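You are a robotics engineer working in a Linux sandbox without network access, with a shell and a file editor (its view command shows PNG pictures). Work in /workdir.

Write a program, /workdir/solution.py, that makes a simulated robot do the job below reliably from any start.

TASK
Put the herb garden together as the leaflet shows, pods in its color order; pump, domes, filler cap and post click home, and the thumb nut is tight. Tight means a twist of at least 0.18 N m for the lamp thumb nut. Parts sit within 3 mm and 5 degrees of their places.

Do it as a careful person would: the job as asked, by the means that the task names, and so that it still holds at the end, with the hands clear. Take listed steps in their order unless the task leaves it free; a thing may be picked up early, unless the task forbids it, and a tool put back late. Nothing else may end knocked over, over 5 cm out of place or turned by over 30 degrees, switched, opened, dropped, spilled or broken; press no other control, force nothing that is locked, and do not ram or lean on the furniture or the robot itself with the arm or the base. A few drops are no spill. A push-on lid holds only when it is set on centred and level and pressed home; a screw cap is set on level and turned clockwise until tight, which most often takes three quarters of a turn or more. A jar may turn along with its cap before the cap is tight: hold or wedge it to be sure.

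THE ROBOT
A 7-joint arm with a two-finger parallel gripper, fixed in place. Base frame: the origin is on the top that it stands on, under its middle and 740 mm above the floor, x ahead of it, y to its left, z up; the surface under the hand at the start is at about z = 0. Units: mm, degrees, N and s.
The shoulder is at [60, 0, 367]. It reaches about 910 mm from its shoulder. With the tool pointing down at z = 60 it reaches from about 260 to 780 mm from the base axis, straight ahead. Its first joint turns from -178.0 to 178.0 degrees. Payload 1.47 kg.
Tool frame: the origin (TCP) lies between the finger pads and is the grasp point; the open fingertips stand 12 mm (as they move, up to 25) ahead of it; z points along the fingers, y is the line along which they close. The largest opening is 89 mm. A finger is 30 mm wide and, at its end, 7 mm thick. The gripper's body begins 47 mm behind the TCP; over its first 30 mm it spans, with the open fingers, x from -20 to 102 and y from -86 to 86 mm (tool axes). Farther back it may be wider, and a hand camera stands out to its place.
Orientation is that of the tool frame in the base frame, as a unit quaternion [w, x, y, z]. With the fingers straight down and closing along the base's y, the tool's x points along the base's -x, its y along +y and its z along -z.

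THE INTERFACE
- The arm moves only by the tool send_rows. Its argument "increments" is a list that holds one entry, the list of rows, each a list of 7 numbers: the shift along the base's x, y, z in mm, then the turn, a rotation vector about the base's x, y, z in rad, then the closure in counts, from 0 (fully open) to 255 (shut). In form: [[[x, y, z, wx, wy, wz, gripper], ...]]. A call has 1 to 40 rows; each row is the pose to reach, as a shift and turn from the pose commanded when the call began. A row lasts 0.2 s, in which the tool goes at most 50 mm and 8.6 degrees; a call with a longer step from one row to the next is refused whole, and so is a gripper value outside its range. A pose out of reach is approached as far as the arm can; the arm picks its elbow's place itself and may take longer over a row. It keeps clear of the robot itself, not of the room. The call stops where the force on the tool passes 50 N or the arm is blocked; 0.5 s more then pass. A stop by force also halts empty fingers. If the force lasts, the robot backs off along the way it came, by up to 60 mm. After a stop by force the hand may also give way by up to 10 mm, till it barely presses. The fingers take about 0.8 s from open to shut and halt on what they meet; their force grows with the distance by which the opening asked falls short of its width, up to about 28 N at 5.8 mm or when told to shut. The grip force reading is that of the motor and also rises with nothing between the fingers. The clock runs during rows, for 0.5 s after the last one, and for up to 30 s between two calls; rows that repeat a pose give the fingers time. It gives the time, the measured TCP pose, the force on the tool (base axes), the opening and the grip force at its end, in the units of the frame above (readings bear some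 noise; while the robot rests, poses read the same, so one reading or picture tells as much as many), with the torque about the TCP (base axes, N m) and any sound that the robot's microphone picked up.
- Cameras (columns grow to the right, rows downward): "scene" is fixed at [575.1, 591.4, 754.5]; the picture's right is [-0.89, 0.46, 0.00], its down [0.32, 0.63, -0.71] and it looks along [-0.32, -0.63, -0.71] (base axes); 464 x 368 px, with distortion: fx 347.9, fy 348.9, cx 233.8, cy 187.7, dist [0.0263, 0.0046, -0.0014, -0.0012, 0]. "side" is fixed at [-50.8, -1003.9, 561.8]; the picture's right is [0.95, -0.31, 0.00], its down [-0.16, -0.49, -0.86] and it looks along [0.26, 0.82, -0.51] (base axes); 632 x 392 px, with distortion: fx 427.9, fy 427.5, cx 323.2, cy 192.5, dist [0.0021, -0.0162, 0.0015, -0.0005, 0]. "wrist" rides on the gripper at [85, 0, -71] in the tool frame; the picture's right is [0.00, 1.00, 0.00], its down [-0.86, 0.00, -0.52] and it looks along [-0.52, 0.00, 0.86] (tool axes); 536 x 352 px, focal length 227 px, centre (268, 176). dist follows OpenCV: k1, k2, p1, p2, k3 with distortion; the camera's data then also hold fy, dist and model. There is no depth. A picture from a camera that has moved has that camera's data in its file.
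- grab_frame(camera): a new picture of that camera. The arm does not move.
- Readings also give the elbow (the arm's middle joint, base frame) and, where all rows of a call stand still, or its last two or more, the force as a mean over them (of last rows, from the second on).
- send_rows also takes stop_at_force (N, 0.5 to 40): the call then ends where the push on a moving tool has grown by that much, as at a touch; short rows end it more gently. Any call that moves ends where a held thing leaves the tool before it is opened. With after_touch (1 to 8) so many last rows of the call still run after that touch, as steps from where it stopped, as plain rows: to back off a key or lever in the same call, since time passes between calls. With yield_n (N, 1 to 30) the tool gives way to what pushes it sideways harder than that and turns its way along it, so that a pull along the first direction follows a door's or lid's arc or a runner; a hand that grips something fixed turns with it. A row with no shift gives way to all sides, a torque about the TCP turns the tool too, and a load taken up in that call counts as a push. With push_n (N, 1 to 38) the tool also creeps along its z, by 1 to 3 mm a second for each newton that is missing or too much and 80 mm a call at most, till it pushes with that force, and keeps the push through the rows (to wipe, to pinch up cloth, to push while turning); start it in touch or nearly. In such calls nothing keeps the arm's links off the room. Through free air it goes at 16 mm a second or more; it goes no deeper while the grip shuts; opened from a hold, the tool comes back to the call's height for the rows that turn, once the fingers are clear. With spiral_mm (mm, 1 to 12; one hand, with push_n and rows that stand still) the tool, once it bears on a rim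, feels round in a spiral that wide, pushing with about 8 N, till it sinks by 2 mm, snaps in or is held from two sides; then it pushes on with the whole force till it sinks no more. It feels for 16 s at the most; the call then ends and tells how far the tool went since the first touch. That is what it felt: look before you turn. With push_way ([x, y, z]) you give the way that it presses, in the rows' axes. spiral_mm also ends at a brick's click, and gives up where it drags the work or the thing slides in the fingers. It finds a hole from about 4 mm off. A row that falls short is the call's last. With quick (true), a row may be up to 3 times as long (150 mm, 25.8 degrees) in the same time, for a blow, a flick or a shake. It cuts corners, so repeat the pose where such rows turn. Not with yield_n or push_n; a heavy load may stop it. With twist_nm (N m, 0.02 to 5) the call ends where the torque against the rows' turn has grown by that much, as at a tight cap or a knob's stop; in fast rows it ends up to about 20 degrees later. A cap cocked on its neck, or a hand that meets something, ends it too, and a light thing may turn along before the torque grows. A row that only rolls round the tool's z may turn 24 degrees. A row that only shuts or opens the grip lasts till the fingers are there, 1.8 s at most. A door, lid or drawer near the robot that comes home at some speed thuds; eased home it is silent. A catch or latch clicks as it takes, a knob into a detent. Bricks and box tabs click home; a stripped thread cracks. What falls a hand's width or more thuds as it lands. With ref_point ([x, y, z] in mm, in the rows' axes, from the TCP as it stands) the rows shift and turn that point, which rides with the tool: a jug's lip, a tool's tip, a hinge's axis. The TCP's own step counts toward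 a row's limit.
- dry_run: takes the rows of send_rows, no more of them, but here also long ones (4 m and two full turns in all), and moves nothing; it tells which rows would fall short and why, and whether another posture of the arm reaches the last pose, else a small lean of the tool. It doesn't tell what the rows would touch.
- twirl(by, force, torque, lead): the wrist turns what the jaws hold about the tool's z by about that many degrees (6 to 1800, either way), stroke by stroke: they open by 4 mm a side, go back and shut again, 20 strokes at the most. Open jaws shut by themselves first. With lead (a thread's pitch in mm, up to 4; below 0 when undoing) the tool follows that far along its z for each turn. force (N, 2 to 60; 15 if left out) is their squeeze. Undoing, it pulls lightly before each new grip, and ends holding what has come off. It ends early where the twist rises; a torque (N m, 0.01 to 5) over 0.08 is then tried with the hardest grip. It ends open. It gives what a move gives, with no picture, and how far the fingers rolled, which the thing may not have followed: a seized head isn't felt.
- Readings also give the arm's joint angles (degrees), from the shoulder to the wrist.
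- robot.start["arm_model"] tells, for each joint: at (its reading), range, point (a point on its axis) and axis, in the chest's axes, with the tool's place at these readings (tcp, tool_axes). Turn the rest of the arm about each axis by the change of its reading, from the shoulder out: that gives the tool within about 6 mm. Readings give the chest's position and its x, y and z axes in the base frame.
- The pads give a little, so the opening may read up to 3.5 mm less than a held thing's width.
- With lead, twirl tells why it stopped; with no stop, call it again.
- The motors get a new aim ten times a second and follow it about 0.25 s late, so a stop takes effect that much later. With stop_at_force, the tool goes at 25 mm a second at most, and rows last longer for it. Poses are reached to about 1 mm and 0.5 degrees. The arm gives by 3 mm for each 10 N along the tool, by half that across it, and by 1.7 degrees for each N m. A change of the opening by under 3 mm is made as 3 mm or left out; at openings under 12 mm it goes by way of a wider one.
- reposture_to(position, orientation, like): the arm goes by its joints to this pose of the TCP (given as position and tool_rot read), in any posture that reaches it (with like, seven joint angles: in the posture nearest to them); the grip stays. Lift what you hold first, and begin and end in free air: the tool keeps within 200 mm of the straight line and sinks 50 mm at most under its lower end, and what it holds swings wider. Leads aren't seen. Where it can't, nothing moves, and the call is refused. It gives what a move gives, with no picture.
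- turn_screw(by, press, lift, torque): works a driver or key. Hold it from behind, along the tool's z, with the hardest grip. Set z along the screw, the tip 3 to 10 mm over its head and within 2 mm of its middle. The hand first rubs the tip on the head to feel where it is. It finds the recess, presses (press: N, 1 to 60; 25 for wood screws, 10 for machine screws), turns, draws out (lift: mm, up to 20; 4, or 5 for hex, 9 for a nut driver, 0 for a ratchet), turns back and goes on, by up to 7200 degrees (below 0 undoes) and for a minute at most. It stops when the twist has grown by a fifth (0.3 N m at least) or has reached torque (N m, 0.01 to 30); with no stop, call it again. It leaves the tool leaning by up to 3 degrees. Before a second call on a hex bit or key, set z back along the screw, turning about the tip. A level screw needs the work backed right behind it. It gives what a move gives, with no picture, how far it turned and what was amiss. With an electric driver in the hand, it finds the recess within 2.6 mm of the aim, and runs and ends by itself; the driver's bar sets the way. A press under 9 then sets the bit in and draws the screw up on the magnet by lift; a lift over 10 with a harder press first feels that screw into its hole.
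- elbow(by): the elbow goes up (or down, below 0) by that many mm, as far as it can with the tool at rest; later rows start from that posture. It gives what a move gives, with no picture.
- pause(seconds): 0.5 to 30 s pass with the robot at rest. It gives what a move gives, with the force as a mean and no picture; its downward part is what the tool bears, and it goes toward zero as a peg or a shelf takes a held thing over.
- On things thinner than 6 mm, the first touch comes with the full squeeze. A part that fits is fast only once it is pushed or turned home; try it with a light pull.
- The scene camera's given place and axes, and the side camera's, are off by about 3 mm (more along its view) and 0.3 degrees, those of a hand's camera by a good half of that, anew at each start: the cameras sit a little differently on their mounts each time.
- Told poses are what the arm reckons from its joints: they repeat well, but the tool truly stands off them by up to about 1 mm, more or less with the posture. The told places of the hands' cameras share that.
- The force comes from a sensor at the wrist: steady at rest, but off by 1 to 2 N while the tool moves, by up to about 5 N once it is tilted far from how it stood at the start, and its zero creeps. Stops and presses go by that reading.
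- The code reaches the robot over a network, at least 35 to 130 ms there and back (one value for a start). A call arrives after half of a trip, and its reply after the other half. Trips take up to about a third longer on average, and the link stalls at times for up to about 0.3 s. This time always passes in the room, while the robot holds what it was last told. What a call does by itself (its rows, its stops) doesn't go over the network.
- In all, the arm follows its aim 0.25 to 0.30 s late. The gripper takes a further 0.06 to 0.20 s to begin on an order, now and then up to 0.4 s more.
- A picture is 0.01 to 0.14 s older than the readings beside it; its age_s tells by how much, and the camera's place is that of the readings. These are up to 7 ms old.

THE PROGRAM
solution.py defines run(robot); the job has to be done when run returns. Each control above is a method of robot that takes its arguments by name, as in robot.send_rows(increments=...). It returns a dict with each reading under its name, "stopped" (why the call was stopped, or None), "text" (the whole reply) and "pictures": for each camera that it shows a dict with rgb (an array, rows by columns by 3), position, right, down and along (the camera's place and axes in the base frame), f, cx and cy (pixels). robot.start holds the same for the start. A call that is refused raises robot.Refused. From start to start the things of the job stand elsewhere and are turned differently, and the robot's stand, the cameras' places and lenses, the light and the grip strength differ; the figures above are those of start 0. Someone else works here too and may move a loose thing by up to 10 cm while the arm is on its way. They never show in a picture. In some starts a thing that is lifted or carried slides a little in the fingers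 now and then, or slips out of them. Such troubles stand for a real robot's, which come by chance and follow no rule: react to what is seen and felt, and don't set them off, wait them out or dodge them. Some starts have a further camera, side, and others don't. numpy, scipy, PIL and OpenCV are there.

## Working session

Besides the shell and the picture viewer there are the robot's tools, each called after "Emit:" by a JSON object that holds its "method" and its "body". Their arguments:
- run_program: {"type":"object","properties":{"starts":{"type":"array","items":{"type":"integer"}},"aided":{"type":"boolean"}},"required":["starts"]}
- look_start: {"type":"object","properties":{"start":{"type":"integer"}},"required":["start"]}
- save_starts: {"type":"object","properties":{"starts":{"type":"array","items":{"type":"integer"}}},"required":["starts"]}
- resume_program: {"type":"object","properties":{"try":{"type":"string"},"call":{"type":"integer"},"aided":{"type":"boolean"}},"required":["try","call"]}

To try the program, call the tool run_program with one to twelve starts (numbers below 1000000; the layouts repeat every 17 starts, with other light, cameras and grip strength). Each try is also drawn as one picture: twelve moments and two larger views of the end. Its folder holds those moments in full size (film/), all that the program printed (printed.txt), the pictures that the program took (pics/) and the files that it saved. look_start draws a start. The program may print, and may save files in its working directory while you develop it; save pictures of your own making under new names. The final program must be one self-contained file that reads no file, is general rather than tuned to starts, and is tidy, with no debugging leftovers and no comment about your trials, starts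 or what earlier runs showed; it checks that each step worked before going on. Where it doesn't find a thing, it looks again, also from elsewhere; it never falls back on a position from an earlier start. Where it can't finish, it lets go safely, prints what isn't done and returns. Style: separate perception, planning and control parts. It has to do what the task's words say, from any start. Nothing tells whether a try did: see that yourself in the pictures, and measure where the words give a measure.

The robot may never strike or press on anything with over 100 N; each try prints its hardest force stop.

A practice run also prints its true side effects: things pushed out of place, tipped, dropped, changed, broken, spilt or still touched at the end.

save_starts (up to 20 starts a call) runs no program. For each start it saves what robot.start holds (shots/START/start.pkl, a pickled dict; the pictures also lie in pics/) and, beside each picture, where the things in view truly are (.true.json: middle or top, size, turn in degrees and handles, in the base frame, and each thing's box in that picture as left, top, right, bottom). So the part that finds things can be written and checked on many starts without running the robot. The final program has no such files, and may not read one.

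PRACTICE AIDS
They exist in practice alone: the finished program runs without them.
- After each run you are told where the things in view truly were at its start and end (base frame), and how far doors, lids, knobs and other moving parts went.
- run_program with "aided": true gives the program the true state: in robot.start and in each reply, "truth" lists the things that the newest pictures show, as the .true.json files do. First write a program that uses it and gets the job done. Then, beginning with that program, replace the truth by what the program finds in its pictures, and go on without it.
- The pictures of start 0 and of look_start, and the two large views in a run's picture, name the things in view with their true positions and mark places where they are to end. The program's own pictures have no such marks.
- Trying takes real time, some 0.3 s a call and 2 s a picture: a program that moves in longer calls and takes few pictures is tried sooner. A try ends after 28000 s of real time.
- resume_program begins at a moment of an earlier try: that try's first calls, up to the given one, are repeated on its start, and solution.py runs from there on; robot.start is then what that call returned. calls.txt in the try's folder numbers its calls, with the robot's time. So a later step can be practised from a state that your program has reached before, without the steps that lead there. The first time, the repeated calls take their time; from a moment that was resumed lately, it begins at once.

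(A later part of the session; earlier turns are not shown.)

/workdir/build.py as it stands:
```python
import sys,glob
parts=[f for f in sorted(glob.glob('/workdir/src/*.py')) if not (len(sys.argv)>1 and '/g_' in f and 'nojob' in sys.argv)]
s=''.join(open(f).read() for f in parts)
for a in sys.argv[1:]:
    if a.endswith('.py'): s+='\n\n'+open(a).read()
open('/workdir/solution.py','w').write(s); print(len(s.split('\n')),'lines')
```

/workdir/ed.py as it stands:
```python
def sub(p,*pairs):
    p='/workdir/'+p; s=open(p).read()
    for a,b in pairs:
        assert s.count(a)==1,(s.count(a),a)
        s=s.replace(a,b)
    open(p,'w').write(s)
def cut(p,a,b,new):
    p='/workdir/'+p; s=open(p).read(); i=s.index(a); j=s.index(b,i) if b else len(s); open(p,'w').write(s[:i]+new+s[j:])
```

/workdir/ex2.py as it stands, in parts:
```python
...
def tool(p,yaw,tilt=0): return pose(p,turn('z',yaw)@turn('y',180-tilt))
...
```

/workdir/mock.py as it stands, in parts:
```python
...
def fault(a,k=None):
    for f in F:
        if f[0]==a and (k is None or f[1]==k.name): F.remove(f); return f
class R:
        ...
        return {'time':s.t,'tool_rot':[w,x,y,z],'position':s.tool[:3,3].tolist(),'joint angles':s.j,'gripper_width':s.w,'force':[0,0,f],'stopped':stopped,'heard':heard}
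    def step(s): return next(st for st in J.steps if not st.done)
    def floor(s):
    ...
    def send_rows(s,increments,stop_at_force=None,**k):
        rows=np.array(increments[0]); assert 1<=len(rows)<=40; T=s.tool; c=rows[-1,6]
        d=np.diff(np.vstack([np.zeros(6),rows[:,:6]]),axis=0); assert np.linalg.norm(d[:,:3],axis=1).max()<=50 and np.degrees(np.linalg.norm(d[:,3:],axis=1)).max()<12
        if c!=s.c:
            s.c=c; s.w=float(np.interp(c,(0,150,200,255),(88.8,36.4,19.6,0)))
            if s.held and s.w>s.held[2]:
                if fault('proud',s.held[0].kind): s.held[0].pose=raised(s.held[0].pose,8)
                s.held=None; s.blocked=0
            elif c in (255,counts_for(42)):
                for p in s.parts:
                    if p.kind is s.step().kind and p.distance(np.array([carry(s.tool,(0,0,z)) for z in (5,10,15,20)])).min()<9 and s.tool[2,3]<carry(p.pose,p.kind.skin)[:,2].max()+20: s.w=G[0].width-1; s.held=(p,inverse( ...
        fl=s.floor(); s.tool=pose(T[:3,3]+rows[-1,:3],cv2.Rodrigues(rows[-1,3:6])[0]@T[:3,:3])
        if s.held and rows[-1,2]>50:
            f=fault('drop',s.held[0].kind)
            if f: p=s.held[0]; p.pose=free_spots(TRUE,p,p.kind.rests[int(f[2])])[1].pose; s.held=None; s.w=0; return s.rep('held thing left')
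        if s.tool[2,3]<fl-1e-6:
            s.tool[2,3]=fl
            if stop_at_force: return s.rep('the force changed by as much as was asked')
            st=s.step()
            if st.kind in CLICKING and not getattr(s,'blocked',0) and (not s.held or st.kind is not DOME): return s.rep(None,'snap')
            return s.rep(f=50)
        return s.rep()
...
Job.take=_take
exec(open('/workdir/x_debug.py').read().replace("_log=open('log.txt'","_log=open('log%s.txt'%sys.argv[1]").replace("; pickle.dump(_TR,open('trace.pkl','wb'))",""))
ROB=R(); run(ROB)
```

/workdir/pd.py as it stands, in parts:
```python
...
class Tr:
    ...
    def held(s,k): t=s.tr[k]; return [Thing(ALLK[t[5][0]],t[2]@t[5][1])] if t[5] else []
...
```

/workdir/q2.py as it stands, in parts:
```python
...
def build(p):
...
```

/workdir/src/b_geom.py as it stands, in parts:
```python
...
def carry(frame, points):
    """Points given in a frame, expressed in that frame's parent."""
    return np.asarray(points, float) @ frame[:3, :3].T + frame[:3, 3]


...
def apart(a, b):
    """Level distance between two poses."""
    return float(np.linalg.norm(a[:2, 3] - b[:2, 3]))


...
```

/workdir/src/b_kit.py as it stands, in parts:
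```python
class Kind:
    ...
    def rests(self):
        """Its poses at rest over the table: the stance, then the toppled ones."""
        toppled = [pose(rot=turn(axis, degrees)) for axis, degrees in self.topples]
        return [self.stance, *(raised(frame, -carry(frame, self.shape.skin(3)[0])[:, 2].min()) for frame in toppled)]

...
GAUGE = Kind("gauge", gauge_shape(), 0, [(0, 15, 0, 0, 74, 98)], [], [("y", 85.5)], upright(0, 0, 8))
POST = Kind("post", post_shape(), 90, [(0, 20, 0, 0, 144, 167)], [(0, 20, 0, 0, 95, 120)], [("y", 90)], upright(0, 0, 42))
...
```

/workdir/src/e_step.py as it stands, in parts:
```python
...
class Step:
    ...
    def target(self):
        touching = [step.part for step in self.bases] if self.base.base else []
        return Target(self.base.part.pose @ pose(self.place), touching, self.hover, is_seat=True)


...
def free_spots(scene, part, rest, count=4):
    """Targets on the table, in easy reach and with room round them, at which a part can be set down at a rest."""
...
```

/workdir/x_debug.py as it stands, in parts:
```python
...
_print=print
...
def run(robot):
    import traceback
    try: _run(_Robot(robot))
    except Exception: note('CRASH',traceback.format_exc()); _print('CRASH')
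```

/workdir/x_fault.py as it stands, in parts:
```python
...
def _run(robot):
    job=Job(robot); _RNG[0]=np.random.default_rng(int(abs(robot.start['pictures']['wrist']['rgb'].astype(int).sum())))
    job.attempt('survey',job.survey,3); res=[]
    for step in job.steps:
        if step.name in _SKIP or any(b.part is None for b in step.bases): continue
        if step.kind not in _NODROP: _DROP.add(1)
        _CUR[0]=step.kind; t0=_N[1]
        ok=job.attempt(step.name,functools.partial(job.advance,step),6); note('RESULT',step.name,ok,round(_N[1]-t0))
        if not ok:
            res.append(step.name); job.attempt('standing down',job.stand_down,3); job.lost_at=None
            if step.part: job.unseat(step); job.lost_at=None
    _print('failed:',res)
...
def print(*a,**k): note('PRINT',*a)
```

Emit:
{"method": "run_program", "body": {"starts": [44,45,46,47,48,49,50,51], "aided": true}}

```text
start 44: the program crashed; ended at 17 s after 20 calls; force stops 0; side effects: none; picture: runs/029_start44/film.png
truly, at the start (base frame, mm): herb garden tank middle [182.0, -276.0, 44.0], turned 8.0 degrees; planting deck middle [302.0, 8.0, 18.0], turned 2.0 degrees; grow basket middle [191.0, -455.0, 29.0], turned 7.0 degrees; basil seed pod middle [251.0, -662.0, 32.0], turned 103.0 degrees; grow basket middle [544.0, -528.0, 29.0], turned 30.0 degrees; chive seed pod middle [192.0, -689.0, 32.0], turned 130.0 degrees; grow basket middle [186.0, -590.0, 29.0], turned 6.0 degrees; dill seed pod middle [381.0, -745.0, 32.0], turned -32.0 degrees; grow basket middle [-16.0, -572.0, 29.0], turned 151.0 degrees; thyme seed pod middle [255.0, -499.0, 32.0], turned 27.0 degrees; water gauge middle [412.0, -519.0, 57.0], turned -79.0 degrees; grow lamp middle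 [427.0, -259.0, 12.0], turned -94.0 degrees; water pump middle [101.0, -492.0, 20.0], turned 81.0 degrees; grow dome middle [232.0, 214.0, 19.0], turned -45.0 degrees; grow dome middle [195.0, -124.0, 19.0], turned 100.0 degrees; grow dome middle [322.0, 143.0, 19.0], turned 29.0 degrees
truly, at the end (base frame, mm): herb garden tank middle [182.0, -276.0, 44.0], turned 8.0 degrees; planting deck middle [302.0, 8.0, 18.0], turned 2.0 degrees; grow basket middle [191.0, -455.0, 29.0], turned 7.0 degrees; basil seed pod middle [251.0, -662.0, 32.0], turned 103.0 degrees; grow basket middle [544.0, -528.0, 29.0], turned 30.0 degrees; chive seed pod middle [192.0, -689.0, 32.0], turned 130.0 degrees; grow basket middle [186.0, -590.0, 29.0], turned 6.0 degrees; dill seed pod middle [381.0, -745.0, 32.0], turned -32.0 degrees; grow basket middle [-16.0, -572.0, 29.0], turned 151.0 degrees; thyme seed pod middle [255.0, -499.0, 32.0], turned 27.0 degrees; water gauge middle [412.0, -519.0, 57.0], turned -79.0 degrees; grow lamp middle [427.0, -259.0, 12.0], turned -94.0 degrees; water pump middle [101.0, -492.0, 20.0], turned 81.0 degrees; grow dome middle [232.0, 214.0, 19.0], turned -45.0 degrees; grow dome middle [195.0, -124.0, 19.0], turned 100.0 degrees; grow dome middle [322.0, 143.0, 19.0], turned 29.0 degrees
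*a,file=_log)
                                                                   ~~~~~^^^^^^^^^^^^^^^^^^^^^^^^^^^^^^^^^^^^^^^^^^^^^^^^^^^^
  File "solution.py", line 2644, in print
    def print(*a,**k): note('PRINT',*a)
                       ~~~~^^^^^^^^^^^^
  File "solution.py", line 2531, in note
    with np.printoptions(precision=1,suppress=True,linewidth=200): print('[%4.0f %4.0f]'%(_N[1],_t.time()-_T0),*a,file=_log)
                                                                   ~~~~~^^^^^^^^^^^^^^^^^^^^^^^^^^^^^^^^^^^^^^^^^^^^^^^^^^^^
  File "solution.py", line 2644, in print
    def print(*a,**k): note('PRINT',*a)
                       ~~~~^^^^^^^^^^^^
  File "solution.py", line 2531, in note
    with np.printoptions(precision=1,suppress=True,linewidth=200): print('[%4.0f %4.0f]'%(_N[1],_t.time()-_T0),*a,file=_log)
                                                                   ~~~~~^^^^^^^^^^^^^^^^^^^^^^^^^^^^^^^^^^^^^^^^^^^^^^^^^^^^
  File "solution.py", line 2644, in print
    def print(*a,**k): note('PRINT',*a)
                       ~~~~^^^^^^^^^^^^
  File "solution.py", line 2531, in note
    with np.printoptions(precision=1,suppress=True,linewidth=200): print('[%4.0f %4.0f]'%(_N[1],_t.time()-_T0),*a,file=_log)
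                                                                   ~~~~~^^^^^^^^^^^^^^^^^^^^^^^^^^^^^^^^^^^^^^^^^^^^^^^^^^^^
  File "solution.py", line 2644, in print
    def print(*a,**k): note('PRINT',*a)
                       ~~~~^^^^^^^^^^^^
  File "solution.py", line 2531, in note
    with np.printoptions(precision=1,suppress=True,linewidth=200): print('[%4.0f %4.0f]'%(_N[1],_t.time()-_T0),*a,file=_log)
         ~~~~~~~~~~~~~~~^^^^^^^^^^^^^^^^^^^^^^^^^^^^^^^^^^^^^^^^^
    return next(self.gen)
    token = _set_printoptions(*args, **kwargs)
    new_opt = _make_options_dict(precision, threshold, edgeitems, linewidth,
                                 suppress, nanstr, infstr, sign, formatter,
                                 floatmode, legacy)
RecursionError: maximum recursion depth exceeded

start 45: the program crashed; ended at 42 s after 36 calls; force stops 0; side effects: none; picture: runs/029_start45/film.png
truly, at the start (base frame, mm): herb garden tank middle [327.0, 64.0, 44.0], turned -46.0 degrees; planting deck middle [176.0, 256.0, 18.0], turned 46.0 degrees; grow basket middle [406.0, -166.0, 29.0], turned 99.0 degrees; basil seed pod middle [558.0, -258.0, 32.0], turned -74.0 degrees; grow basket middle [750.0, -330.0, 29.0], turned -139.0 degrees; chive seed pod middle [619.0, -357.0, 32.0], turned 105.0 degrees; grow basket middle [748.0, 53.0, 29.0], turned 110.0 degrees; dill seed pod middle [452.0, -233.0, 32.0], turned 65.0 degrees; grow basket middle [695.0, -265.0, 29.0], turned -72.0 degrees; thyme seed pod middle [592.0, 52.0, 32.0], turned -41.0 degrees; water gauge middle [670.0, -65.0, 57.0], turned -43.0 degrees; grow lamp middle [463.0, 159.0, 12.0], turned -43.0 degrees; water pump middle [512.0, -209.0, 20.0], turned -40.0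 degrees; grow dome middle [144.0, 380.0, 19.0], turned -47.0 degrees; grow dome middle [-66.0, 249.0, 19.0], turned -158.0 degrees; grow dome middle [303.0, 454.0, 19.0], turned 139.0 degrees
truly, at the end (base frame, mm): herb garden tank middle [327.0, 64.0, 44.0], turned -46.0 degrees; planting deck middle [176.0, 256.0, 18.0], turned 46.0 degrees; grow basket middle [406.0, -166.0, 29.0], turned 99.0 degrees; basil seed pod middle [558.0, -258.0, 32.0], turned -74.0 degrees; grow basket middle [750.0, -330.0, 29.0], turned -139.0 degrees; chive seed pod middle [619.0, -357.0, 32.0], turned 105.0 degrees; grow basket middle [748.0, 53.0, 29.0], turned 110.0 degrees; dill seed pod middle [452.0, -233.0, 32.0], turned 65.0 degrees; grow basket middle [695.0, -265.0, 29.0], turned -72.0 degrees; thyme seed pod middle [592.0, 52.0, 32.0], turned -41.0 degrees; water gauge middle [670.0, -65.0, 57.0], turned -43.0 degrees; grow lamp middle [463.0, 159.0, 12.0], turned -43.0 degrees; water pump middle [512.0, -209.0, 20.0], turned -40.0 degrees; grow dome middle [144.0, 380.0, 19.0], turned -47.0 degrees; grow dome middle [-66.0, 249.0, 19.0], turned -158.0 degrees; grow dome middle [303.0, 454.0, 19.0], turned 139.0 degrees
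*a,file=_log)
                                                                   ~~~~~^^^^^^^^^^^^^^^^^^^^^^^^^^^^^^^^^^^^^^^^^^^^^^^^^^^^
  File "solution.py", line 2644, in print
    def print(*a,**k): note('PRINT',*a)
                       ~~~~^^^^^^^^^^^^
  File "solution.py", line 2531, in note
    with np.printoptions(precision=1,suppress=True,linewidth=200): print('[%4.0f %4.0f]'%(_N[1],_t.time()-_T0),*a,file=_log)
                                                                   ~~~~~^^^^^^^^^^^^^^^^^^^^^^^^^^^^^^^^^^^^^^^^^^^^^^^^^^^^
  File "solution.py", line 2644, in print
    def print(*a,**k): note('PRINT',*a)
                       ~~~~^^^^^^^^^^^^
  File "solution.py", line 2531, in note
    with np.printoptions(precision=1,suppress=True,linewidth=200): print('[%4.0f %4.0f]'%(_N[1],_t.time()-_T0),*a,file=_log)
                                                                   ~~~~~^^^^^^^^^^^^^^^^^^^^^^^^^^^^^^^^^^^^^^^^^^^^^^^^^^^^
  File "solution.py", line 2644, in print
    def print(*a,**k): note('PRINT',*a)
                       ~~~~^^^^^^^^^^^^
  File "solution.py", line 2531, in note
    with np.printoptions(precision=1,suppress=True,linewidth=200): print('[%4.0f %4.0f]'%(_N[1],_t.time()-_T0),*a,file=_log)
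                                                                   ~~~~~^^^^^^^^^^^^^^^^^^^^^^^^^^^^^^^^^^^^^^^^^^^^^^^^^^^^
  File "solution.py", line 2644, in print
    def print(*a,**k): note('PRINT',*a)
                       ~~~~^^^^^^^^^^^^
  File "solution.py", line 2531, in note
    with np.printoptions(precision=1,suppress=True,linewidth=200): print('[%4.0f %4.0f]'%(_N[1],_t.time()-_T0),*a,file=_log)
         ~~~~~~~~~~~~~~~^^^^^^^^^^^^^^^^^^^^^^^^^^^^^^^^^^^^^^^^^
    return next(self.gen)
    token = _set_printoptions(*args, **kwargs)
    new_opt = _make_options_dict(precision, threshold, edgeitems, linewidth,
                                 suppress, nanstr, infstr, sign, formatter,
                                 floatmode, legacy)
RecursionError: maximum recursion depth exceeded

start 46: the program crashed; ended at 41 s after 34 calls; force stops 0; side effects: none; picture: runs/029_start46/film.png
truly, at the start (base frame, mm): herb garden tank middle [264.0, -197.0, 44.0], turned -81.0 degrees; planting deck middle [315.0, 65.0, 18.0], turned 0.0 degrees; grow basket middle [172.0, -507.0, 29.0], turned 177.0 degrees; basil seed pod middle [121.0, -253.0, 32.0], turned 21.0 degrees; grow basket middle [541.0, -539.0, 29.0], turned -27.0 degrees; chive seed pod middle [316.0, -691.0, 32.0], turned 52.0 degrees; grow basket middle [87.0, -502.0, 29.0], turned 60.0 degrees; dill seed pod middle [201.0, -602.0, 32.0], turned -1.0 degrees; grow basket middle [469.0, -627.0, 29.0], turned 95.0 degrees; thyme seed pod middle [230.0, -530.0, 32.0], turned 179.0 degrees; water gauge middle [398.0, -533.0, 57.0], turned -90.0 degrees; grow lamp middle [440.0, -182.0, 12.0], turned -87.0 degrees; water pump middle [208.0, -424.0, 20.0], turned 124.0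 degrees; grow dome middle [470.0, 218.0, 19.0], turned 77.0 degrees; grow dome middle [234.0, 275.0, 19.0], turned -144.0 degrees; grow dome middle [396.0, 182.0, 19.0], turned -76.0 degrees
truly, at the end (base frame, mm): herb garden tank middle [264.0, -197.0, 44.0], turned -81.0 degrees; planting deck middle [315.0, 65.0, 18.0], turned 0.0 degrees; grow basket middle [172.0, -507.0, 29.0], turned 177.0 degrees; basil seed pod middle [121.0, -253.0, 32.0], turned 21.0 degrees; grow basket middle [541.0, -539.0, 29.0], turned -27.0 degrees; chive seed pod middle [316.0, -691.0, 32.0], turned 52.0 degrees; grow basket middle [87.0, -502.0, 29.0], turned 60.0 degrees; dill seed pod middle [201.0, -602.0, 32.0], turned -1.0 degrees; grow basket middle [469.0, -627.0, 29.0], turned 95.0 degrees; thyme seed pod middle [230.0, -530.0, 32.0], turned 179.0 degrees; water gauge middle [398.0, -533.0, 57.0], turned -90.0 degrees; grow lamp middle [440.0, -182.0, 12.0], turned -87.0 degrees; water pump middle [208.0, -424.0, 20.0], turned 124.0 degrees; grow dome middle [470.0, 218.0, 19.0], turned 77.0 degrees; grow dome middle [234.0, 275.0, 19.0], turned -144.0 degrees; grow dome middle [396.0, 182.0, 19.0], turned -76.0 degrees
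*a,file=_log)
                                                                   ~~~~~^^^^^^^^^^^^^^^^^^^^^^^^^^^^^^^^^^^^^^^^^^^^^^^^^^^^
  File "solution.py", line 2644, in print
    def print(*a,**k): note('PRINT',*a)
                       ~~~~^^^^^^^^^^^^
  File "solution.py", line 2531, in note
    with np.printoptions(precision=1,suppress=True,linewidth=200): print('[%4.0f %4.0f]'%(_N[1],_t.time()-_T0),*a,file=_log)
                                                                   ~~~~~^^^^^^^^^^^^^^^^^^^^^^^^^^^^^^^^^^^^^^^^^^^^^^^^^^^^
  File "solution.py", line 2644, in print
    def print(*a,**k): note('PRINT',*a)
                       ~~~~^^^^^^^^^^^^
  File "solution.py", line 2531, in note
    with np.printoptions(precision=1,suppress=True,linewidth=200): print('[%4.0f %4.0f]'%(_N[1],_t.time()-_T0),*a,file=_log)
                                                                   ~~~~~^^^^^^^^^^^^^^^^^^^^^^^^^^^^^^^^^^^^^^^^^^^^^^^^^^^^
  File "solution.py", line 2644, in print
    def print(*a,**k): note('PRINT',*a)
                       ~~~~^^^^^^^^^^^^
  File "solution.py", line 2531, in note
    with np.printoptions(precision=1,suppress=True,linewidth=200): print('[%4.0f %4.0f]'%(_N[1],_t.time()-_T0),*a,file=_log)
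                                                                   ~~~~~^^^^^^^^^^^^^^^^^^^^^^^^^^^^^^^^^^^^^^^^^^^^^^^^^^^^
  File "solution.py", line 2644, in print
    def print(*a,**k): note('PRINT',*a)
                       ~~~~^^^^^^^^^^^^
  File "solution.py", line 2531, in note
    with np.printoptions(precision=1,suppress=True,linewidth=200): print('[%4.0f %4.0f]'%(_N[1],_t.time()-_T0),*a,file=_log)
         ~~~~~~~~~~~~~~~^^^^^^^^^^^^^^^^^^^^^^^^^^^^^^^^^^^^^^^^^
    return next(self.gen)
    token = _set_printoptions(*args, **kwargs)
    new_opt = _make_options_dict(precision, threshold, edgeitems, linewidth,
                                 suppress, nanstr, infstr, sign, formatter,
                                 floatmode, legacy)
RecursionError: maximum recursion depth exceeded

start 47: the program crashed; ended at 36 s after 34 calls; force stops 0; side effects: none; picture: runs/029_start47/film.png
truly, at the start (base frame, mm): herb garden tank middle [135.0, -247.0, 44.0], turned -170.0 degrees; planting deck middle [327.0, 87.0, 18.0], turned -1.0 degrees; grow basket middle [195.0, -501.0, 29.0], turned 179.0 degrees; basil seed pod middle [43.0, -398.0, 32.0], turned -16.0 degrees; grow basket middle [561.0, -459.0, 29.0], turned 172.0 degrees; chive seed pod middle [280.0, -711.0, 32.0], turned -174.0 degrees; grow basket middle [163.0, -588.0, 29.0], turned -120.0 degrees; dill seed pod middle [490.0, -538.0, 32.0], turned -12.0 degrees; grow basket middle [248.0, -651.0, 29.0], turned -84.0 degrees; thyme seed pod middle [53.0, -702.0, 32.0], turned -180.0 degrees; water gauge middle [413.0, -509.0, 57.0], turned -83.0 degrees; grow lamp middle [399.0, -239.0, 12.0], turned -92.0 degrees; water pump middle [177.0, -413.0, 20.0], turned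 65.0 degrees; grow dome middle [391.0, -57.0, 19.0], turned -103.0 degrees; grow dome middle [236.0, 287.0, 19.0], turned 34.0 degrees; grow dome middle [340.0, 228.0, 19.0], turned 159.0 degrees
truly, at the end (base frame, mm): herb garden tank middle [135.0, -247.0, 44.0], turned -170.0 degrees; planting deck middle [327.0, 87.0, 18.0], turned -1.0 degrees; grow basket middle [195.0, -501.0, 29.0], turned 179.0 degrees; basil seed pod middle [43.0, -398.0, 32.0], turned -16.0 degrees; grow basket middle [561.0, -459.0, 29.0], turned 172.0 degrees; chive seed pod middle [280.0, -711.0, 32.0], turned -174.0 degrees; grow basket middle [163.0, -588.0, 29.0], turned -120.0 degrees; dill seed pod middle [490.0, -538.0, 32.0], turned -12.0 degrees; grow basket middle [248.0, -651.0, 29.0], turned -84.0 degrees; thyme seed pod middle [53.0, -702.0, 32.0], turned -180.0 degrees; water gauge middle [413.0, -509.0, 57.0], turned -83.0 degrees; grow lamp middle [399.0, -239.0, 12.0], turned -92.0 degrees; water pump middle [177.0, -413.0, 20.0], turned 65.0 degrees; grow dome middle [391.0, -57.0, 19.0], turned -103.0 degrees; grow dome middle [236.0, 287.0, 19.0], turned 34.0 degrees; grow dome middle [340.0, 228.0, 19.0], turned 159.0 degrees
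*a,file=_log)
                                                                   ~~~~~^^^^^^^^^^^^^^^^^^^^^^^^^^^^^^^^^^^^^^^^^^^^^^^^^^^^
  File "solution.py", line 2644, in print
    def print(*a,**k): note('PRINT',*a)
                       ~~~~^^^^^^^^^^^^
  File "solution.py", line 2531, in note
    with np.printoptions(precision=1,suppress=True,linewidth=200): print('[%4.0f %4.0f]'%(_N[1],_t.time()-_T0),*a,file=_log)
                                                                   ~~~~~^^^^^^^^^^^^^^^^^^^^^^^^^^^^^^^^^^^^^^^^^^^^^^^^^^^^
  File "solution.py", line 2644, in print
    def print(*a,**k): note('PRINT',*a)
                       ~~~~^^^^^^^^^^^^
  File "solution.py", line 2531, in note
    with np.printoptions(precision=1,suppress=True,linewidth=200): print('[%4.0f %4.0f]'%(_N[1],_t.time()-_T0),*a,file=_log)
                                                                   ~~~~~^^^^^^^^^^^^^^^^^^^^^^^^^^^^^^^^^^^^^^^^^^^^^^^^^^^^
  File "solution.py", line 2644, in print
    def print(*a,**k): note('PRINT',*a)
                       ~~~~^^^^^^^^^^^^
  File "solution.py", line 2531, in note
    with np.printoptions(precision=1,suppress=True,linewidth=200): print('[%4.0f %4.0f]'%(_N[1],_t.time()-_T0),*a,file=_log)
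                                                                   ~~~~~^^^^^^^^^^^^^^^^^^^^^^^^^^^^^^^^^^^^^^^^^^^^^^^^^^^^
  File "solution.py", line 2644, in print
    def print(*a,**k): note('PRINT',*a)
                       ~~~~^^^^^^^^^^^^
  File "solution.py", line 2531, in note
    with np.printoptions(precision=1,suppress=True,linewidth=200): print('[%4.0f %4.0f]'%(_N[1],_t.time()-_T0),*a,file=_log)
         ~~~~~~~~~~~~~~~^^^^^^^^^^^^^^^^^^^^^^^^^^^^^^^^^^^^^^^^^
    return next(self.gen)
    token = _set_printoptions(*args, **kwargs)
    new_opt = _make_options_dict(precision, threshold, edgeitems, linewidth,
                                 suppress, nanstr, infstr, sign, formatter,
                                 floatmode, legacy)
RecursionError: maximum recursion depth exceeded

start 48: the program crashed; ended at 36 s after 33 calls; force stops 0; side effects: none; picture: runs/029_start48/film.png
truly, at the start (base frame, mm): herb garden tank middle [270.0, -245.0, 44.0], turned -91.0 degrees; planting deck middle [297.0, 16.0, 18.0], turned -3.0 degrees; grow basket middle [-9.0, -439.0, 29.0], turned 30.0 degrees; basil seed pod middle [451.0, -674.0, 32.0], turned 33.0 degrees; grow basket middle [77.0, -673.0, 29.0], turned 58.0 degrees; chive seed pod middle [74.0, -545.0, 32.0], turned -90.0 degrees; grow basket middle [575.0, -603.0, 29.0], turned -24.0 degrees; dill seed pod middle [498.0, -562.0, 32.0], turned -50.0 degrees; grow basket middle [231.0, -727.0, 29.0], turned 40.0 degrees; thyme seed pod middle [394.0, -690.0, 32.0], turned 54.0 degrees; water gauge middle [398.0, -568.0, 57.0], turned -88.0 degrees; grow lamp middle [427.0, -308.0, 12.0], turned -92.0 degrees; water pump middle [124.0, -383.0, 20.0], turned -108.0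 degrees; grow dome middle [188.0, 149.0, 19.0], turned -92.0 degrees; grow dome middle [270.0, 187.0, 19.0], turned 9.0 degrees; grow dome middle [366.0, 147.0, 19.0], turned 99.0 degrees
truly, at the end (base frame, mm): herb garden tank middle [270.0, -245.0, 44.0], turned -91.0 degrees; planting deck middle [297.0, 16.0, 18.0], turned -3.0 degrees; grow basket middle [-9.0, -439.0, 29.0], turned 30.0 degrees; basil seed pod middle [451.0, -674.0, 32.0], turned 33.0 degrees; grow basket middle [77.0, -673.0, 29.0], turned 58.0 degrees; chive seed pod middle [74.0, -545.0, 32.0], turned -90.0 degrees; grow basket middle [575.0, -603.0, 29.0], turned -24.0 degrees; dill seed pod middle [498.0, -562.0, 32.0], turned -50.0 degrees; grow basket middle [231.0, -727.0, 29.0], turned 40.0 degrees; thyme seed pod middle [394.0, -690.0, 32.0], turned 54.0 degrees; water gauge middle [398.0, -568.0, 57.0], turned -88.0 degrees; grow lamp middle [427.0, -308.0, 12.0], turned -92.0 degrees; water pump middle [124.0, -383.0, 20.0], turned -108.0 degrees; grow dome middle [188.0, 149.0, 19.0], turned -92.0 degrees; grow dome middle [270.0, 187.0, 19.0], turned 9.0 degrees; grow dome middle [366.0, 147.0, 19.0], turned 99.0 degrees
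*a,file=_log)
                                                                   ~~~~~^^^^^^^^^^^^^^^^^^^^^^^^^^^^^^^^^^^^^^^^^^^^^^^^^^^^
  File "solution.py", line 2644, in print
    def print(*a,**k): note('PRINT',*a)
                       ~~~~^^^^^^^^^^^^
  File "solution.py", line 2531, in note
    with np.printoptions(precision=1,suppress=True,linewidth=200): print('[%4.0f %4.0f]'%(_N[1],_t.time()-_T0),*a,file=_log)
                                                                   ~~~~~^^^^^^^^^^^^^^^^^^^^^^^^^^^^^^^^^^^^^^^^^^^^^^^^^^^^
  File "solution.py", line 2644, in print
    def print(*a,**k): note('PRINT',*a)
                       ~~~~^^^^^^^^^^^^
  File "solution.py", line 2531, in note
    with np.printoptions(precision=1,suppress=True,linewidth=200): print('[%4.0f %4.0f]'%(_N[1],_t.time()-_T0),*a,file=_log)
                                                                   ~~~~~^^^^^^^^^^^^^^^^^^^^^^^^^^^^^^^^^^^^^^^^^^^^^^^^^^^^
  File "solution.py", line 2644, in print
    def print(*a,**k): note('PRINT',*a)
                       ~~~~^^^^^^^^^^^^
  File "solution.py", line 2531, in note
    with np.printoptions(precision=1,suppress=True,linewidth=200): print('[%4.0f %4.0f]'%(_N[1],_t.time()-_T0),*a,file=_log)
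                                                                   ~~~~~^^^^^^^^^^^^^^^^^^^^^^^^^^^^^^^^^^^^^^^^^^^^^^^^^^^^
  File "solution.py", line 2644, in print
    def print(*a,**k): note('PRINT',*a)
                       ~~~~^^^^^^^^^^^^
  File "solution.py", line 2531, in note
    with np.printoptions(precision=1,suppress=True,linewidth=200): print('[%4.0f %4.0f]'%(_N[1],_t.time()-_T0),*a,file=_log)
         ~~~~~~~~~~~~~~~^^^^^^^^^^^^^^^^^^^^^^^^^^^^^^^^^^^^^^^^^
    return next(self.gen)
    token = _set_printoptions(*args, **kwargs)
    new_opt = _make_options_dict(precision, threshold, edgeitems, linewidth,
                                 suppress, nanstr, infstr, sign, formatter,
                                 floatmode, legacy)
RecursionError: maximum recursion depth exceeded

start 49: the program crashed; ended at 36 s after 35 calls; force stops 0; side effects: none; picture: runs/029_start49/film.png
truly, at the start (base frame, mm): herb garden tank middle [275.0, -200.0, 44.0], turned -89.0 degrees; planting deck middle [291.0, 66.0, 18.0], turned -3.0 degrees; grow basket middle [-16.0, -477.0, 29.0], turned -136.0 degrees; basil seed pod middle [369.0, -744.0, 32.0], turned 90.0 degrees; grow basket middle [535.0, -590.0, 29.0], turned -140.0 degrees; chive seed pod middle [277.0, -723.0, 32.0], turned 170.0 degrees; grow basket middle [-30.0, -285.0, 29.0], turned -12.0 degrees; dill seed pod middle [449.0, -603.0, 32.0], turned -163.0 degrees; grow basket middle [109.0, -550.0, 29.0], turned -139.0 degrees; thyme seed pod middle [237.0, -458.0, 32.0], turned -127.0 degrees; water gauge middle [408.0, -518.0, 57.0], turned -82.0 degrees; grow lamp middle [444.0, -196.0, 12.0], turned -88.0 degrees; water pump middle [183.0, -526.0, 20.0],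 turned 82.0 degrees; grow dome middle [337.0, 289.0, 19.0], turned -38.0 degrees; grow dome middle [357.0, 203.0, 19.0], turned -155.0 degrees; grow dome middle [425.0, 317.0, 19.0], turned 81.0 degrees
truly, at the end (base frame, mm): herb garden tank middle [275.0, -200.0, 44.0], turned -89.0 degrees; planting deck middle [291.0, 66.0, 18.0], turned -3.0 degrees; grow basket middle [-16.0, -477.0, 29.0], turned -136.0 degrees; basil seed pod middle [369.0, -744.0, 32.0], turned 90.0 degrees; grow basket middle [535.0, -590.0, 29.0], turned -140.0 degrees; chive seed pod middle [277.0, -723.0, 32.0], turned 170.0 degrees; grow basket middle [-30.0, -285.0, 29.0], turned -12.0 degrees; dill seed pod middle [449.0, -603.0, 32.0], turned -163.0 degrees; grow basket middle [109.0, -550.0, 29.0], turned -139.0 degrees; thyme seed pod middle [237.0, -458.0, 32.0], turned -127.0 degrees; water gauge middle [408.0, -518.0, 57.0], turned -82.0 degrees; grow lamp middle [444.0, -196.0, 12.0], turned -88.0 degrees; water pump middle [183.0, -526.0, 20.0], turned 82.0 degrees; grow dome middle [337.0, 289.0, 19.0], turned -38.0 degrees; grow dome middle [357.0, 203.0, 19.0], turned -155.0 degrees; grow dome middle [425.0, 317.0, 19.0], turned 81.0 degrees
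*a,file=_log)
                                                                   ~~~~~^^^^^^^^^^^^^^^^^^^^^^^^^^^^^^^^^^^^^^^^^^^^^^^^^^^^
  File "solution.py", line 2644, in print
    def print(*a,**k): note('PRINT',*a)
                       ~~~~^^^^^^^^^^^^
  File "solution.py", line 2531, in note
    with np.printoptions(precision=1,suppress=True,linewidth=200): print('[%4.0f %4.0f]'%(_N[1],_t.time()-_T0),*a,file=_log)
                                                                   ~~~~~^^^^^^^^^^^^^^^^^^^^^^^^^^^^^^^^^^^^^^^^^^^^^^^^^^^^
  File "solution.py", line 2644, in print
    def print(*a,**k): note('PRINT',*a)
                       ~~~~^^^^^^^^^^^^
  File "solution.py", line 2531, in note
    with np.printoptions(precision=1,suppress=True,linewidth=200): print('[%4.0f %4.0f]'%(_N[1],_t.time()-_T0),*a,file=_log)
                                                                   ~~~~~^^^^^^^^^^^^^^^^^^^^^^^^^^^^^^^^^^^^^^^^^^^^^^^^^^^^
  File "solution.py", line 2644, in print
    def print(*a,**k): note('PRINT',*a)
                       ~~~~^^^^^^^^^^^^
  File "solution.py", line 2531, in note
    with np.printoptions(precision=1,suppress=True,linewidth=200): print('[%4.0f %4.0f]'%(_N[1],_t.time()-_T0),*a,file=_log)
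                                                                   ~~~~~^^^^^^^^^^^^^^^^^^^^^^^^^^^^^^^^^^^^^^^^^^^^^^^^^^^^
  File "solution.py", line 2644, in print
    def print(*a,**k): note('PRINT',*a)
                       ~~~~^^^^^^^^^^^^
  File "solution.py", line 2531, in note
    with np.printoptions(precision=1,suppress=True,linewidth=200): print('[%4.0f %4.0f]'%(_N[1],_t.time()-_T0),*a,file=_log)
         ~~~~~~~~~~~~~~~^^^^^^^^^^^^^^^^^^^^^^^^^^^^^^^^^^^^^^^^^
    return next(self.gen)
    token = _set_printoptions(*args, **kwargs)
    new_opt = _make_options_dict(precision, threshold, edgeitems, linewidth,
                                 suppress, nanstr, infstr, sign, formatter,
                                 floatmode, legacy)
RecursionError: maximum recursion depth exceeded

start 50: the program crashed; ended at 37 s after 35 calls; force stops 0; side effects: none; picture: runs/029_start50/film.png
truly, at the start (base frame, mm): herb garden tank middle [280.0, -97.0, 44.0], turned -93.0 degrees; planting deck middle [237.0, 165.0, 18.0], turned -2.0 degrees; grow basket middle [123.0, -164.0, 29.0], turned 65.0 degrees; basil seed pod middle [474.0, -420.0, 32.0], turned 49.0 degrees; grow basket middle [200.0, -455.0, 29.0], turned -43.0 degrees; chive seed pod middle [447.0, -478.0, 32.0], turned -72.0 degrees; grow basket middle [146.0, -258.0, 29.0], turned -8.0 degrees; dill seed pod middle [424.0, -606.0, 32.0], turned -90.0 degrees; grow basket middle [265.0, -632.0, 29.0], turned 120.0 degrees; thyme seed pod middle [134.0, -539.0, 32.0], turned 25.0 degrees; water gauge middle [397.0, -397.0, 57.0], turned -95.0 degrees; grow lamp middle [438.0, -96.0, 12.0], turned -91.0 degrees; water pump middle [224.0, -368.0, 20.0], turned -143.0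 degrees; grow dome middle [375.0, 354.0, 19.0], turned -126.0 degrees; grow dome middle [178.0, 330.0, 19.0], turned -114.0 degrees; grow dome middle [233.0, 405.0, 19.0], turned 93.0 degrees
truly, at the end (base frame, mm): herb garden tank middle [280.0, -97.0, 44.0], turned -93.0 degrees; planting deck middle [237.0, 165.0, 18.0], turned -2.0 degrees; grow basket middle [123.0, -164.0, 29.0], turned 65.0 degrees; basil seed pod middle [474.0, -420.0, 32.0], turned 49.0 degrees; grow basket middle [200.0, -455.0, 29.0], turned -43.0 degrees; chive seed pod middle [447.0, -478.0, 32.0], turned -72.0 degrees; grow basket middle [146.0, -258.0, 29.0], turned -8.0 degrees; dill seed pod middle [424.0, -606.0, 32.0], turned -90.0 degrees; grow basket middle [265.0, -632.0, 29.0], turned 120.0 degrees; thyme seed pod middle [134.0, -539.0, 32.0], turned 25.0 degrees; water gauge middle [397.0, -397.0, 57.0], turned -95.0 degrees; grow lamp middle [438.0, -96.0, 12.0], turned -91.0 degrees; water pump middle [224.0, -368.0, 20.0], turned -143.0 degrees; grow dome middle [375.0, 354.0, 19.0], turned -126.0 degrees; grow dome middle [178.0, 330.0, 19.0], turned -114.0 degrees; grow dome middle [233.0, 405.0, 19.0], turned 93.0 degrees
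*a,file=_log)
                                                                   ~~~~~^^^^^^^^^^^^^^^^^^^^^^^^^^^^^^^^^^^^^^^^^^^^^^^^^^^^
  File "solution.py", line 2644, in print
    def print(*a,**k): note('PRINT',*a)
                       ~~~~^^^^^^^^^^^^
  File "solution.py", line 2531, in note
    with np.printoptions(precision=1,suppress=True,linewidth=200): print('[%4.0f %4.0f]'%(_N[1],_t.time()-_T0),*a,file=_log)
                                                                   ~~~~~^^^^^^^^^^^^^^^^^^^^^^^^^^^^^^^^^^^^^^^^^^^^^^^^^^^^
  File "solution.py", line 2644, in print
    def print(*a,**k): note('PRINT',*a)
                       ~~~~^^^^^^^^^^^^
  File "solution.py", line 2531, in note
    with np.printoptions(precision=1,suppress=True,linewidth=200): print('[%4.0f %4.0f]'%(_N[1],_t.time()-_T0),*a,file=_log)
                                                                   ~~~~~^^^^^^^^^^^^^^^^^^^^^^^^^^^^^^^^^^^^^^^^^^^^^^^^^^^^
  File "solution.py", line 2644, in print
    def print(*a,**k): note('PRINT',*a)
                       ~~~~^^^^^^^^^^^^
  File "solution.py", line 2531, in note
    with np.printoptions(precision=1,suppress=True,linewidth=200): print('[%4.0f %4.0f]'%(_N[1],_t.time()-_T0),*a,file=_log)
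                                                                   ~~~~~^^^^^^^^^^^^^^^^^^^^^^^^^^^^^^^^^^^^^^^^^^^^^^^^^^^^
  File "solution.py", line 2644, in print
    def print(*a,**k): note('PRINT',*a)
                       ~~~~^^^^^^^^^^^^
  File "solution.py", line 2531, in note
    with np.printoptions(precision=1,suppress=True,linewidth=200): print('[%4.0f %4.0f]'%(_N[1],_t.time()-_T0),*a,file=_log)
         ~~~~~~~~~~~~~~~^^^^^^^^^^^^^^^^^^^^^^^^^^^^^^^^^^^^^^^^^
    return next(self.gen)
    token = _set_printoptions(*args, **kwargs)
    new_opt = _make_options_dict(precision, threshold, edgeitems, linewidth,
                                 suppress, nanstr, infstr, sign, formatter,
                                 floatmode, legacy)
RecursionError: maximum recursion depth exceeded

start 51: the program crashed; ended at 37 s after 35 calls; force stops 0; side effects: none; picture: runs/029_start51/film.png
truly, at the start (base frame, mm): herb garden tank middle [250.0, -92.0, 44.0], turned -84.0 degrees; planting deck middle [315.0, 165.0, 18.0], turned 0.0 degrees; grow basket middle [-5.0, -373.0, 29.0], turned -31.0 degrees; basil seed pod middle [396.0, -467.0, 32.0], turned 131.0 degrees; grow basket middle [165.0, -299.0, 29.0], turned -177.0 degrees; chive seed pod middle [558.0, -347.0, 32.0], turned -111.0 degrees; grow basket middle [129.0, -492.0, 29.0], turned -76.0 degrees; dill seed pod middle [62.0, -473.0, 32.0], turned 69.0 degrees; grow basket middle [222.0, -417.0, 29.0], turned 53.0 degrees; thyme seed pod middle [137.0, -605.0, 32.0], turned 112.0 degrees; water gauge middle [397.0, -383.0, 57.0], turned -94.0 degrees; grow lamp middle [438.0, -95.0, 12.0], turned -95.0 degrees; water pump middle [101.0, -229.0, 20.0], turned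 -152.0 degrees; grow dome middle [314.0, 334.0, 19.0], turned -168.0 degrees; grow dome middle [435.0, 313.0, 19.0], turned 102.0 degrees; grow dome middle [111.0, 289.0, 19.0], turned 132.0 degrees
truly, at the end (base frame, mm): herb garden tank middle [250.0, -92.0, 44.0], turned -84.0 degrees; planting deck middle [315.0, 165.0, 18.0], turned 0.0 degrees; grow basket middle [-5.0, -373.0, 29.0], turned -31.0 degrees; basil seed pod middle [396.0, -467.0, 32.0], turned 131.0 degrees; grow basket middle [165.0, -299.0, 29.0], turned -177.0 degrees; chive seed pod middle [558.0, -347.0, 32.0], turned -111.0 degrees; grow basket middle [129.0, -492.0, 29.0], turned -76.0 degrees; dill seed pod middle [62.0, -473.0, 32.0], turned 69.0 degrees; grow basket middle [222.0, -417.0, 29.0], turned 53.0 degrees; thyme seed pod middle [137.0, -605.0, 32.0], turned 112.0 degrees; water gauge middle [397.0, -383.0, 57.0], turned -94.0 degrees; grow lamp middle [438.0, -95.0, 12.0], turned -95.0 degrees; water pump middle [101.0, -229.0, 20.0], turned -152.0 degrees; grow dome middle [314.0, 334.0, 19.0], turned -168.0 degrees; grow dome middle [435.0, 313.0, 19.0], turned 102.0 degrees; grow dome middle [111.0, 289.0, 19.0], turned 132.0 degrees
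*a,file=_log)
                                                                   ~~~~~^^^^^^^^^^^^^^^^^^^^^^^^^^^^^^^^^^^^^^^^^^^^^^^^^^^^
  File "solution.py", line 2644, in print
    def print(*a,**k): note('PRINT',*a)
                       ~~~~^^^^^^^^^^^^
  File "solution.py", line 2531, in note
    with np.printoptions(precision=1,suppress=True,linewidth=200): print('[%4.0f %4.0f]'%(_N[1],_t.time()-_T0),*a,file=_log)
                                                                   ~~~~~^^^^^^^^^^^^^^^^^^^^^^^^^^^^^^^^^^^^^^^^^^^^^^^^^^^^
  File "solution.py", line 2644, in print
    def print(*a,**k): note('PRINT',*a)
                       ~~~~^^^^^^^^^^^^
  File "solution.py", line 2531, in note
    with np.printoptions(precision=1,suppress=True,linewidth=200): print('[%4.0f %4.0f]'%(_N[1],_t.time()-_T0),*a,file=_log)
                                                                   ~~~~~^^^^^^^^^^^^^^^^^^^^^^^^^^^^^^^^^^^^^^^^^^^^^^^^^^^^
  File "solution.py", line 2644, in print
    def print(*a,**k): note('PRINT',*a)
                       ~~~~^^^^^^^^^^^^
  File "solution.py", line 2531, in note
    with np.printoptions(precision=1,suppress=True,linewidth=200): print('[%4.0f %4.0f]'%(_N[1],_t.time()-_T0),*a,file=_log)
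                                                                   ~~~~~^^^^^^^^^^^^^^^^^^^^^^^^^^^^^^^^^^^^^^^^^^^^^^^^^^^^
  File "solution.py", line 2644, in print
    def print(*a,**k): note('PRINT',*a)
                       ~~~~^^^^^^^^^^^^
  File "solution.py", line 2531, in note
    with np.printoptions(precision=1,suppress=True,linewidth=200): print('[%4.0f %4.0f]'%(_N[1],_t.time()-_T0),*a,file=_log)
         ~~~~~~~~~~~~~~~^^^^^^^^^^^^^^^^^^^^^^^^^^^^^^^^^^^^^^^^^
    return next(self.gen)
    token = _set_printoptions(*args, **kwargs)
    new_opt = _make_options_dict(precision, threshold, edgeitems, linewidth,
                                 suppress, nanstr, infstr, sign, formatter,
                                 floatmode, legacy)
RecursionError: maximum recursion depth exceeded
```

```bash
cd /workdir && python3 - <<'E'
from ed import *
sub('x_debug.py',("linewidth=200): print('[%4.0f","linewidth=200): _print('[%4.0f"))
sub('x_fault.py',("int(abs(robot.start['pictures']['wrist']['rgb'].astype(int).sum()))","int(np.sum(robot.start.get('pictures',{'wrist':{'rgb':1}})['wrist']['rgb']))"))
sub('mock.py',("ROB=R(); run(ROB)","if fault('fault'): exec(open('/workdir/x_fault.py').read())\nROB=R(); run(ROB)"),
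("                s.held=None; s.blocked=0\n","                if s.tool[2,3]>100 and apart(s.held[0].pose,s.step().target.pose)>8 and carry(s.held[0].pose,s.held[0].kind.skin)[:,2].min()>20: p=s.held[0]; p.pose=free_spots(TRUE,p,p.kind.rests[p.kind is GAUGE or p.kind is POST])[1].pose\n                s.held=None; s.blocked=0\n"),
("return next(st for st in J.steps if not st.done)","return next(st for st in J.steps if not st.done and st.name not in globals().get('_SKIP',()))"))
E
timeout 500 python3 mock.py 3 fault | tail; grep "RESULT\|CRASH\|FAULT\|Error" /tmp/mk/log3.txt | grep -v LOGERR | cut -c1-120 | tail -12; python3 build.py x_debug.py x_fault.py
```

```text
failed: ['dome 1', 'dome 2', 'gauge', 'filler cap', 'post']
[  89    9] RESULT basket 1 True 39
[  98   10] FAULT basket [ 563. -156.  180.] u0.1
[ 115   11] RESULT basket 2 True 26
[ 127   13] FAULT green pod [256. 126. 255.] u0.9
[ 156   16] RESULT green pod True 41
[ 165   17] FAULT purple pod [ 425. -149.  196.] u0.3
[ 184   17] RESULT purple pod True 28
[ 244   47] RESULT dome 1 False 60
[ 307   56] RESULT dome 2 False 60
[ 379   87] RESULT gauge False 69
[ 441   90] RESULT filler cap False 62
[ 501   92] RESULT post False 57
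2645 lines
```

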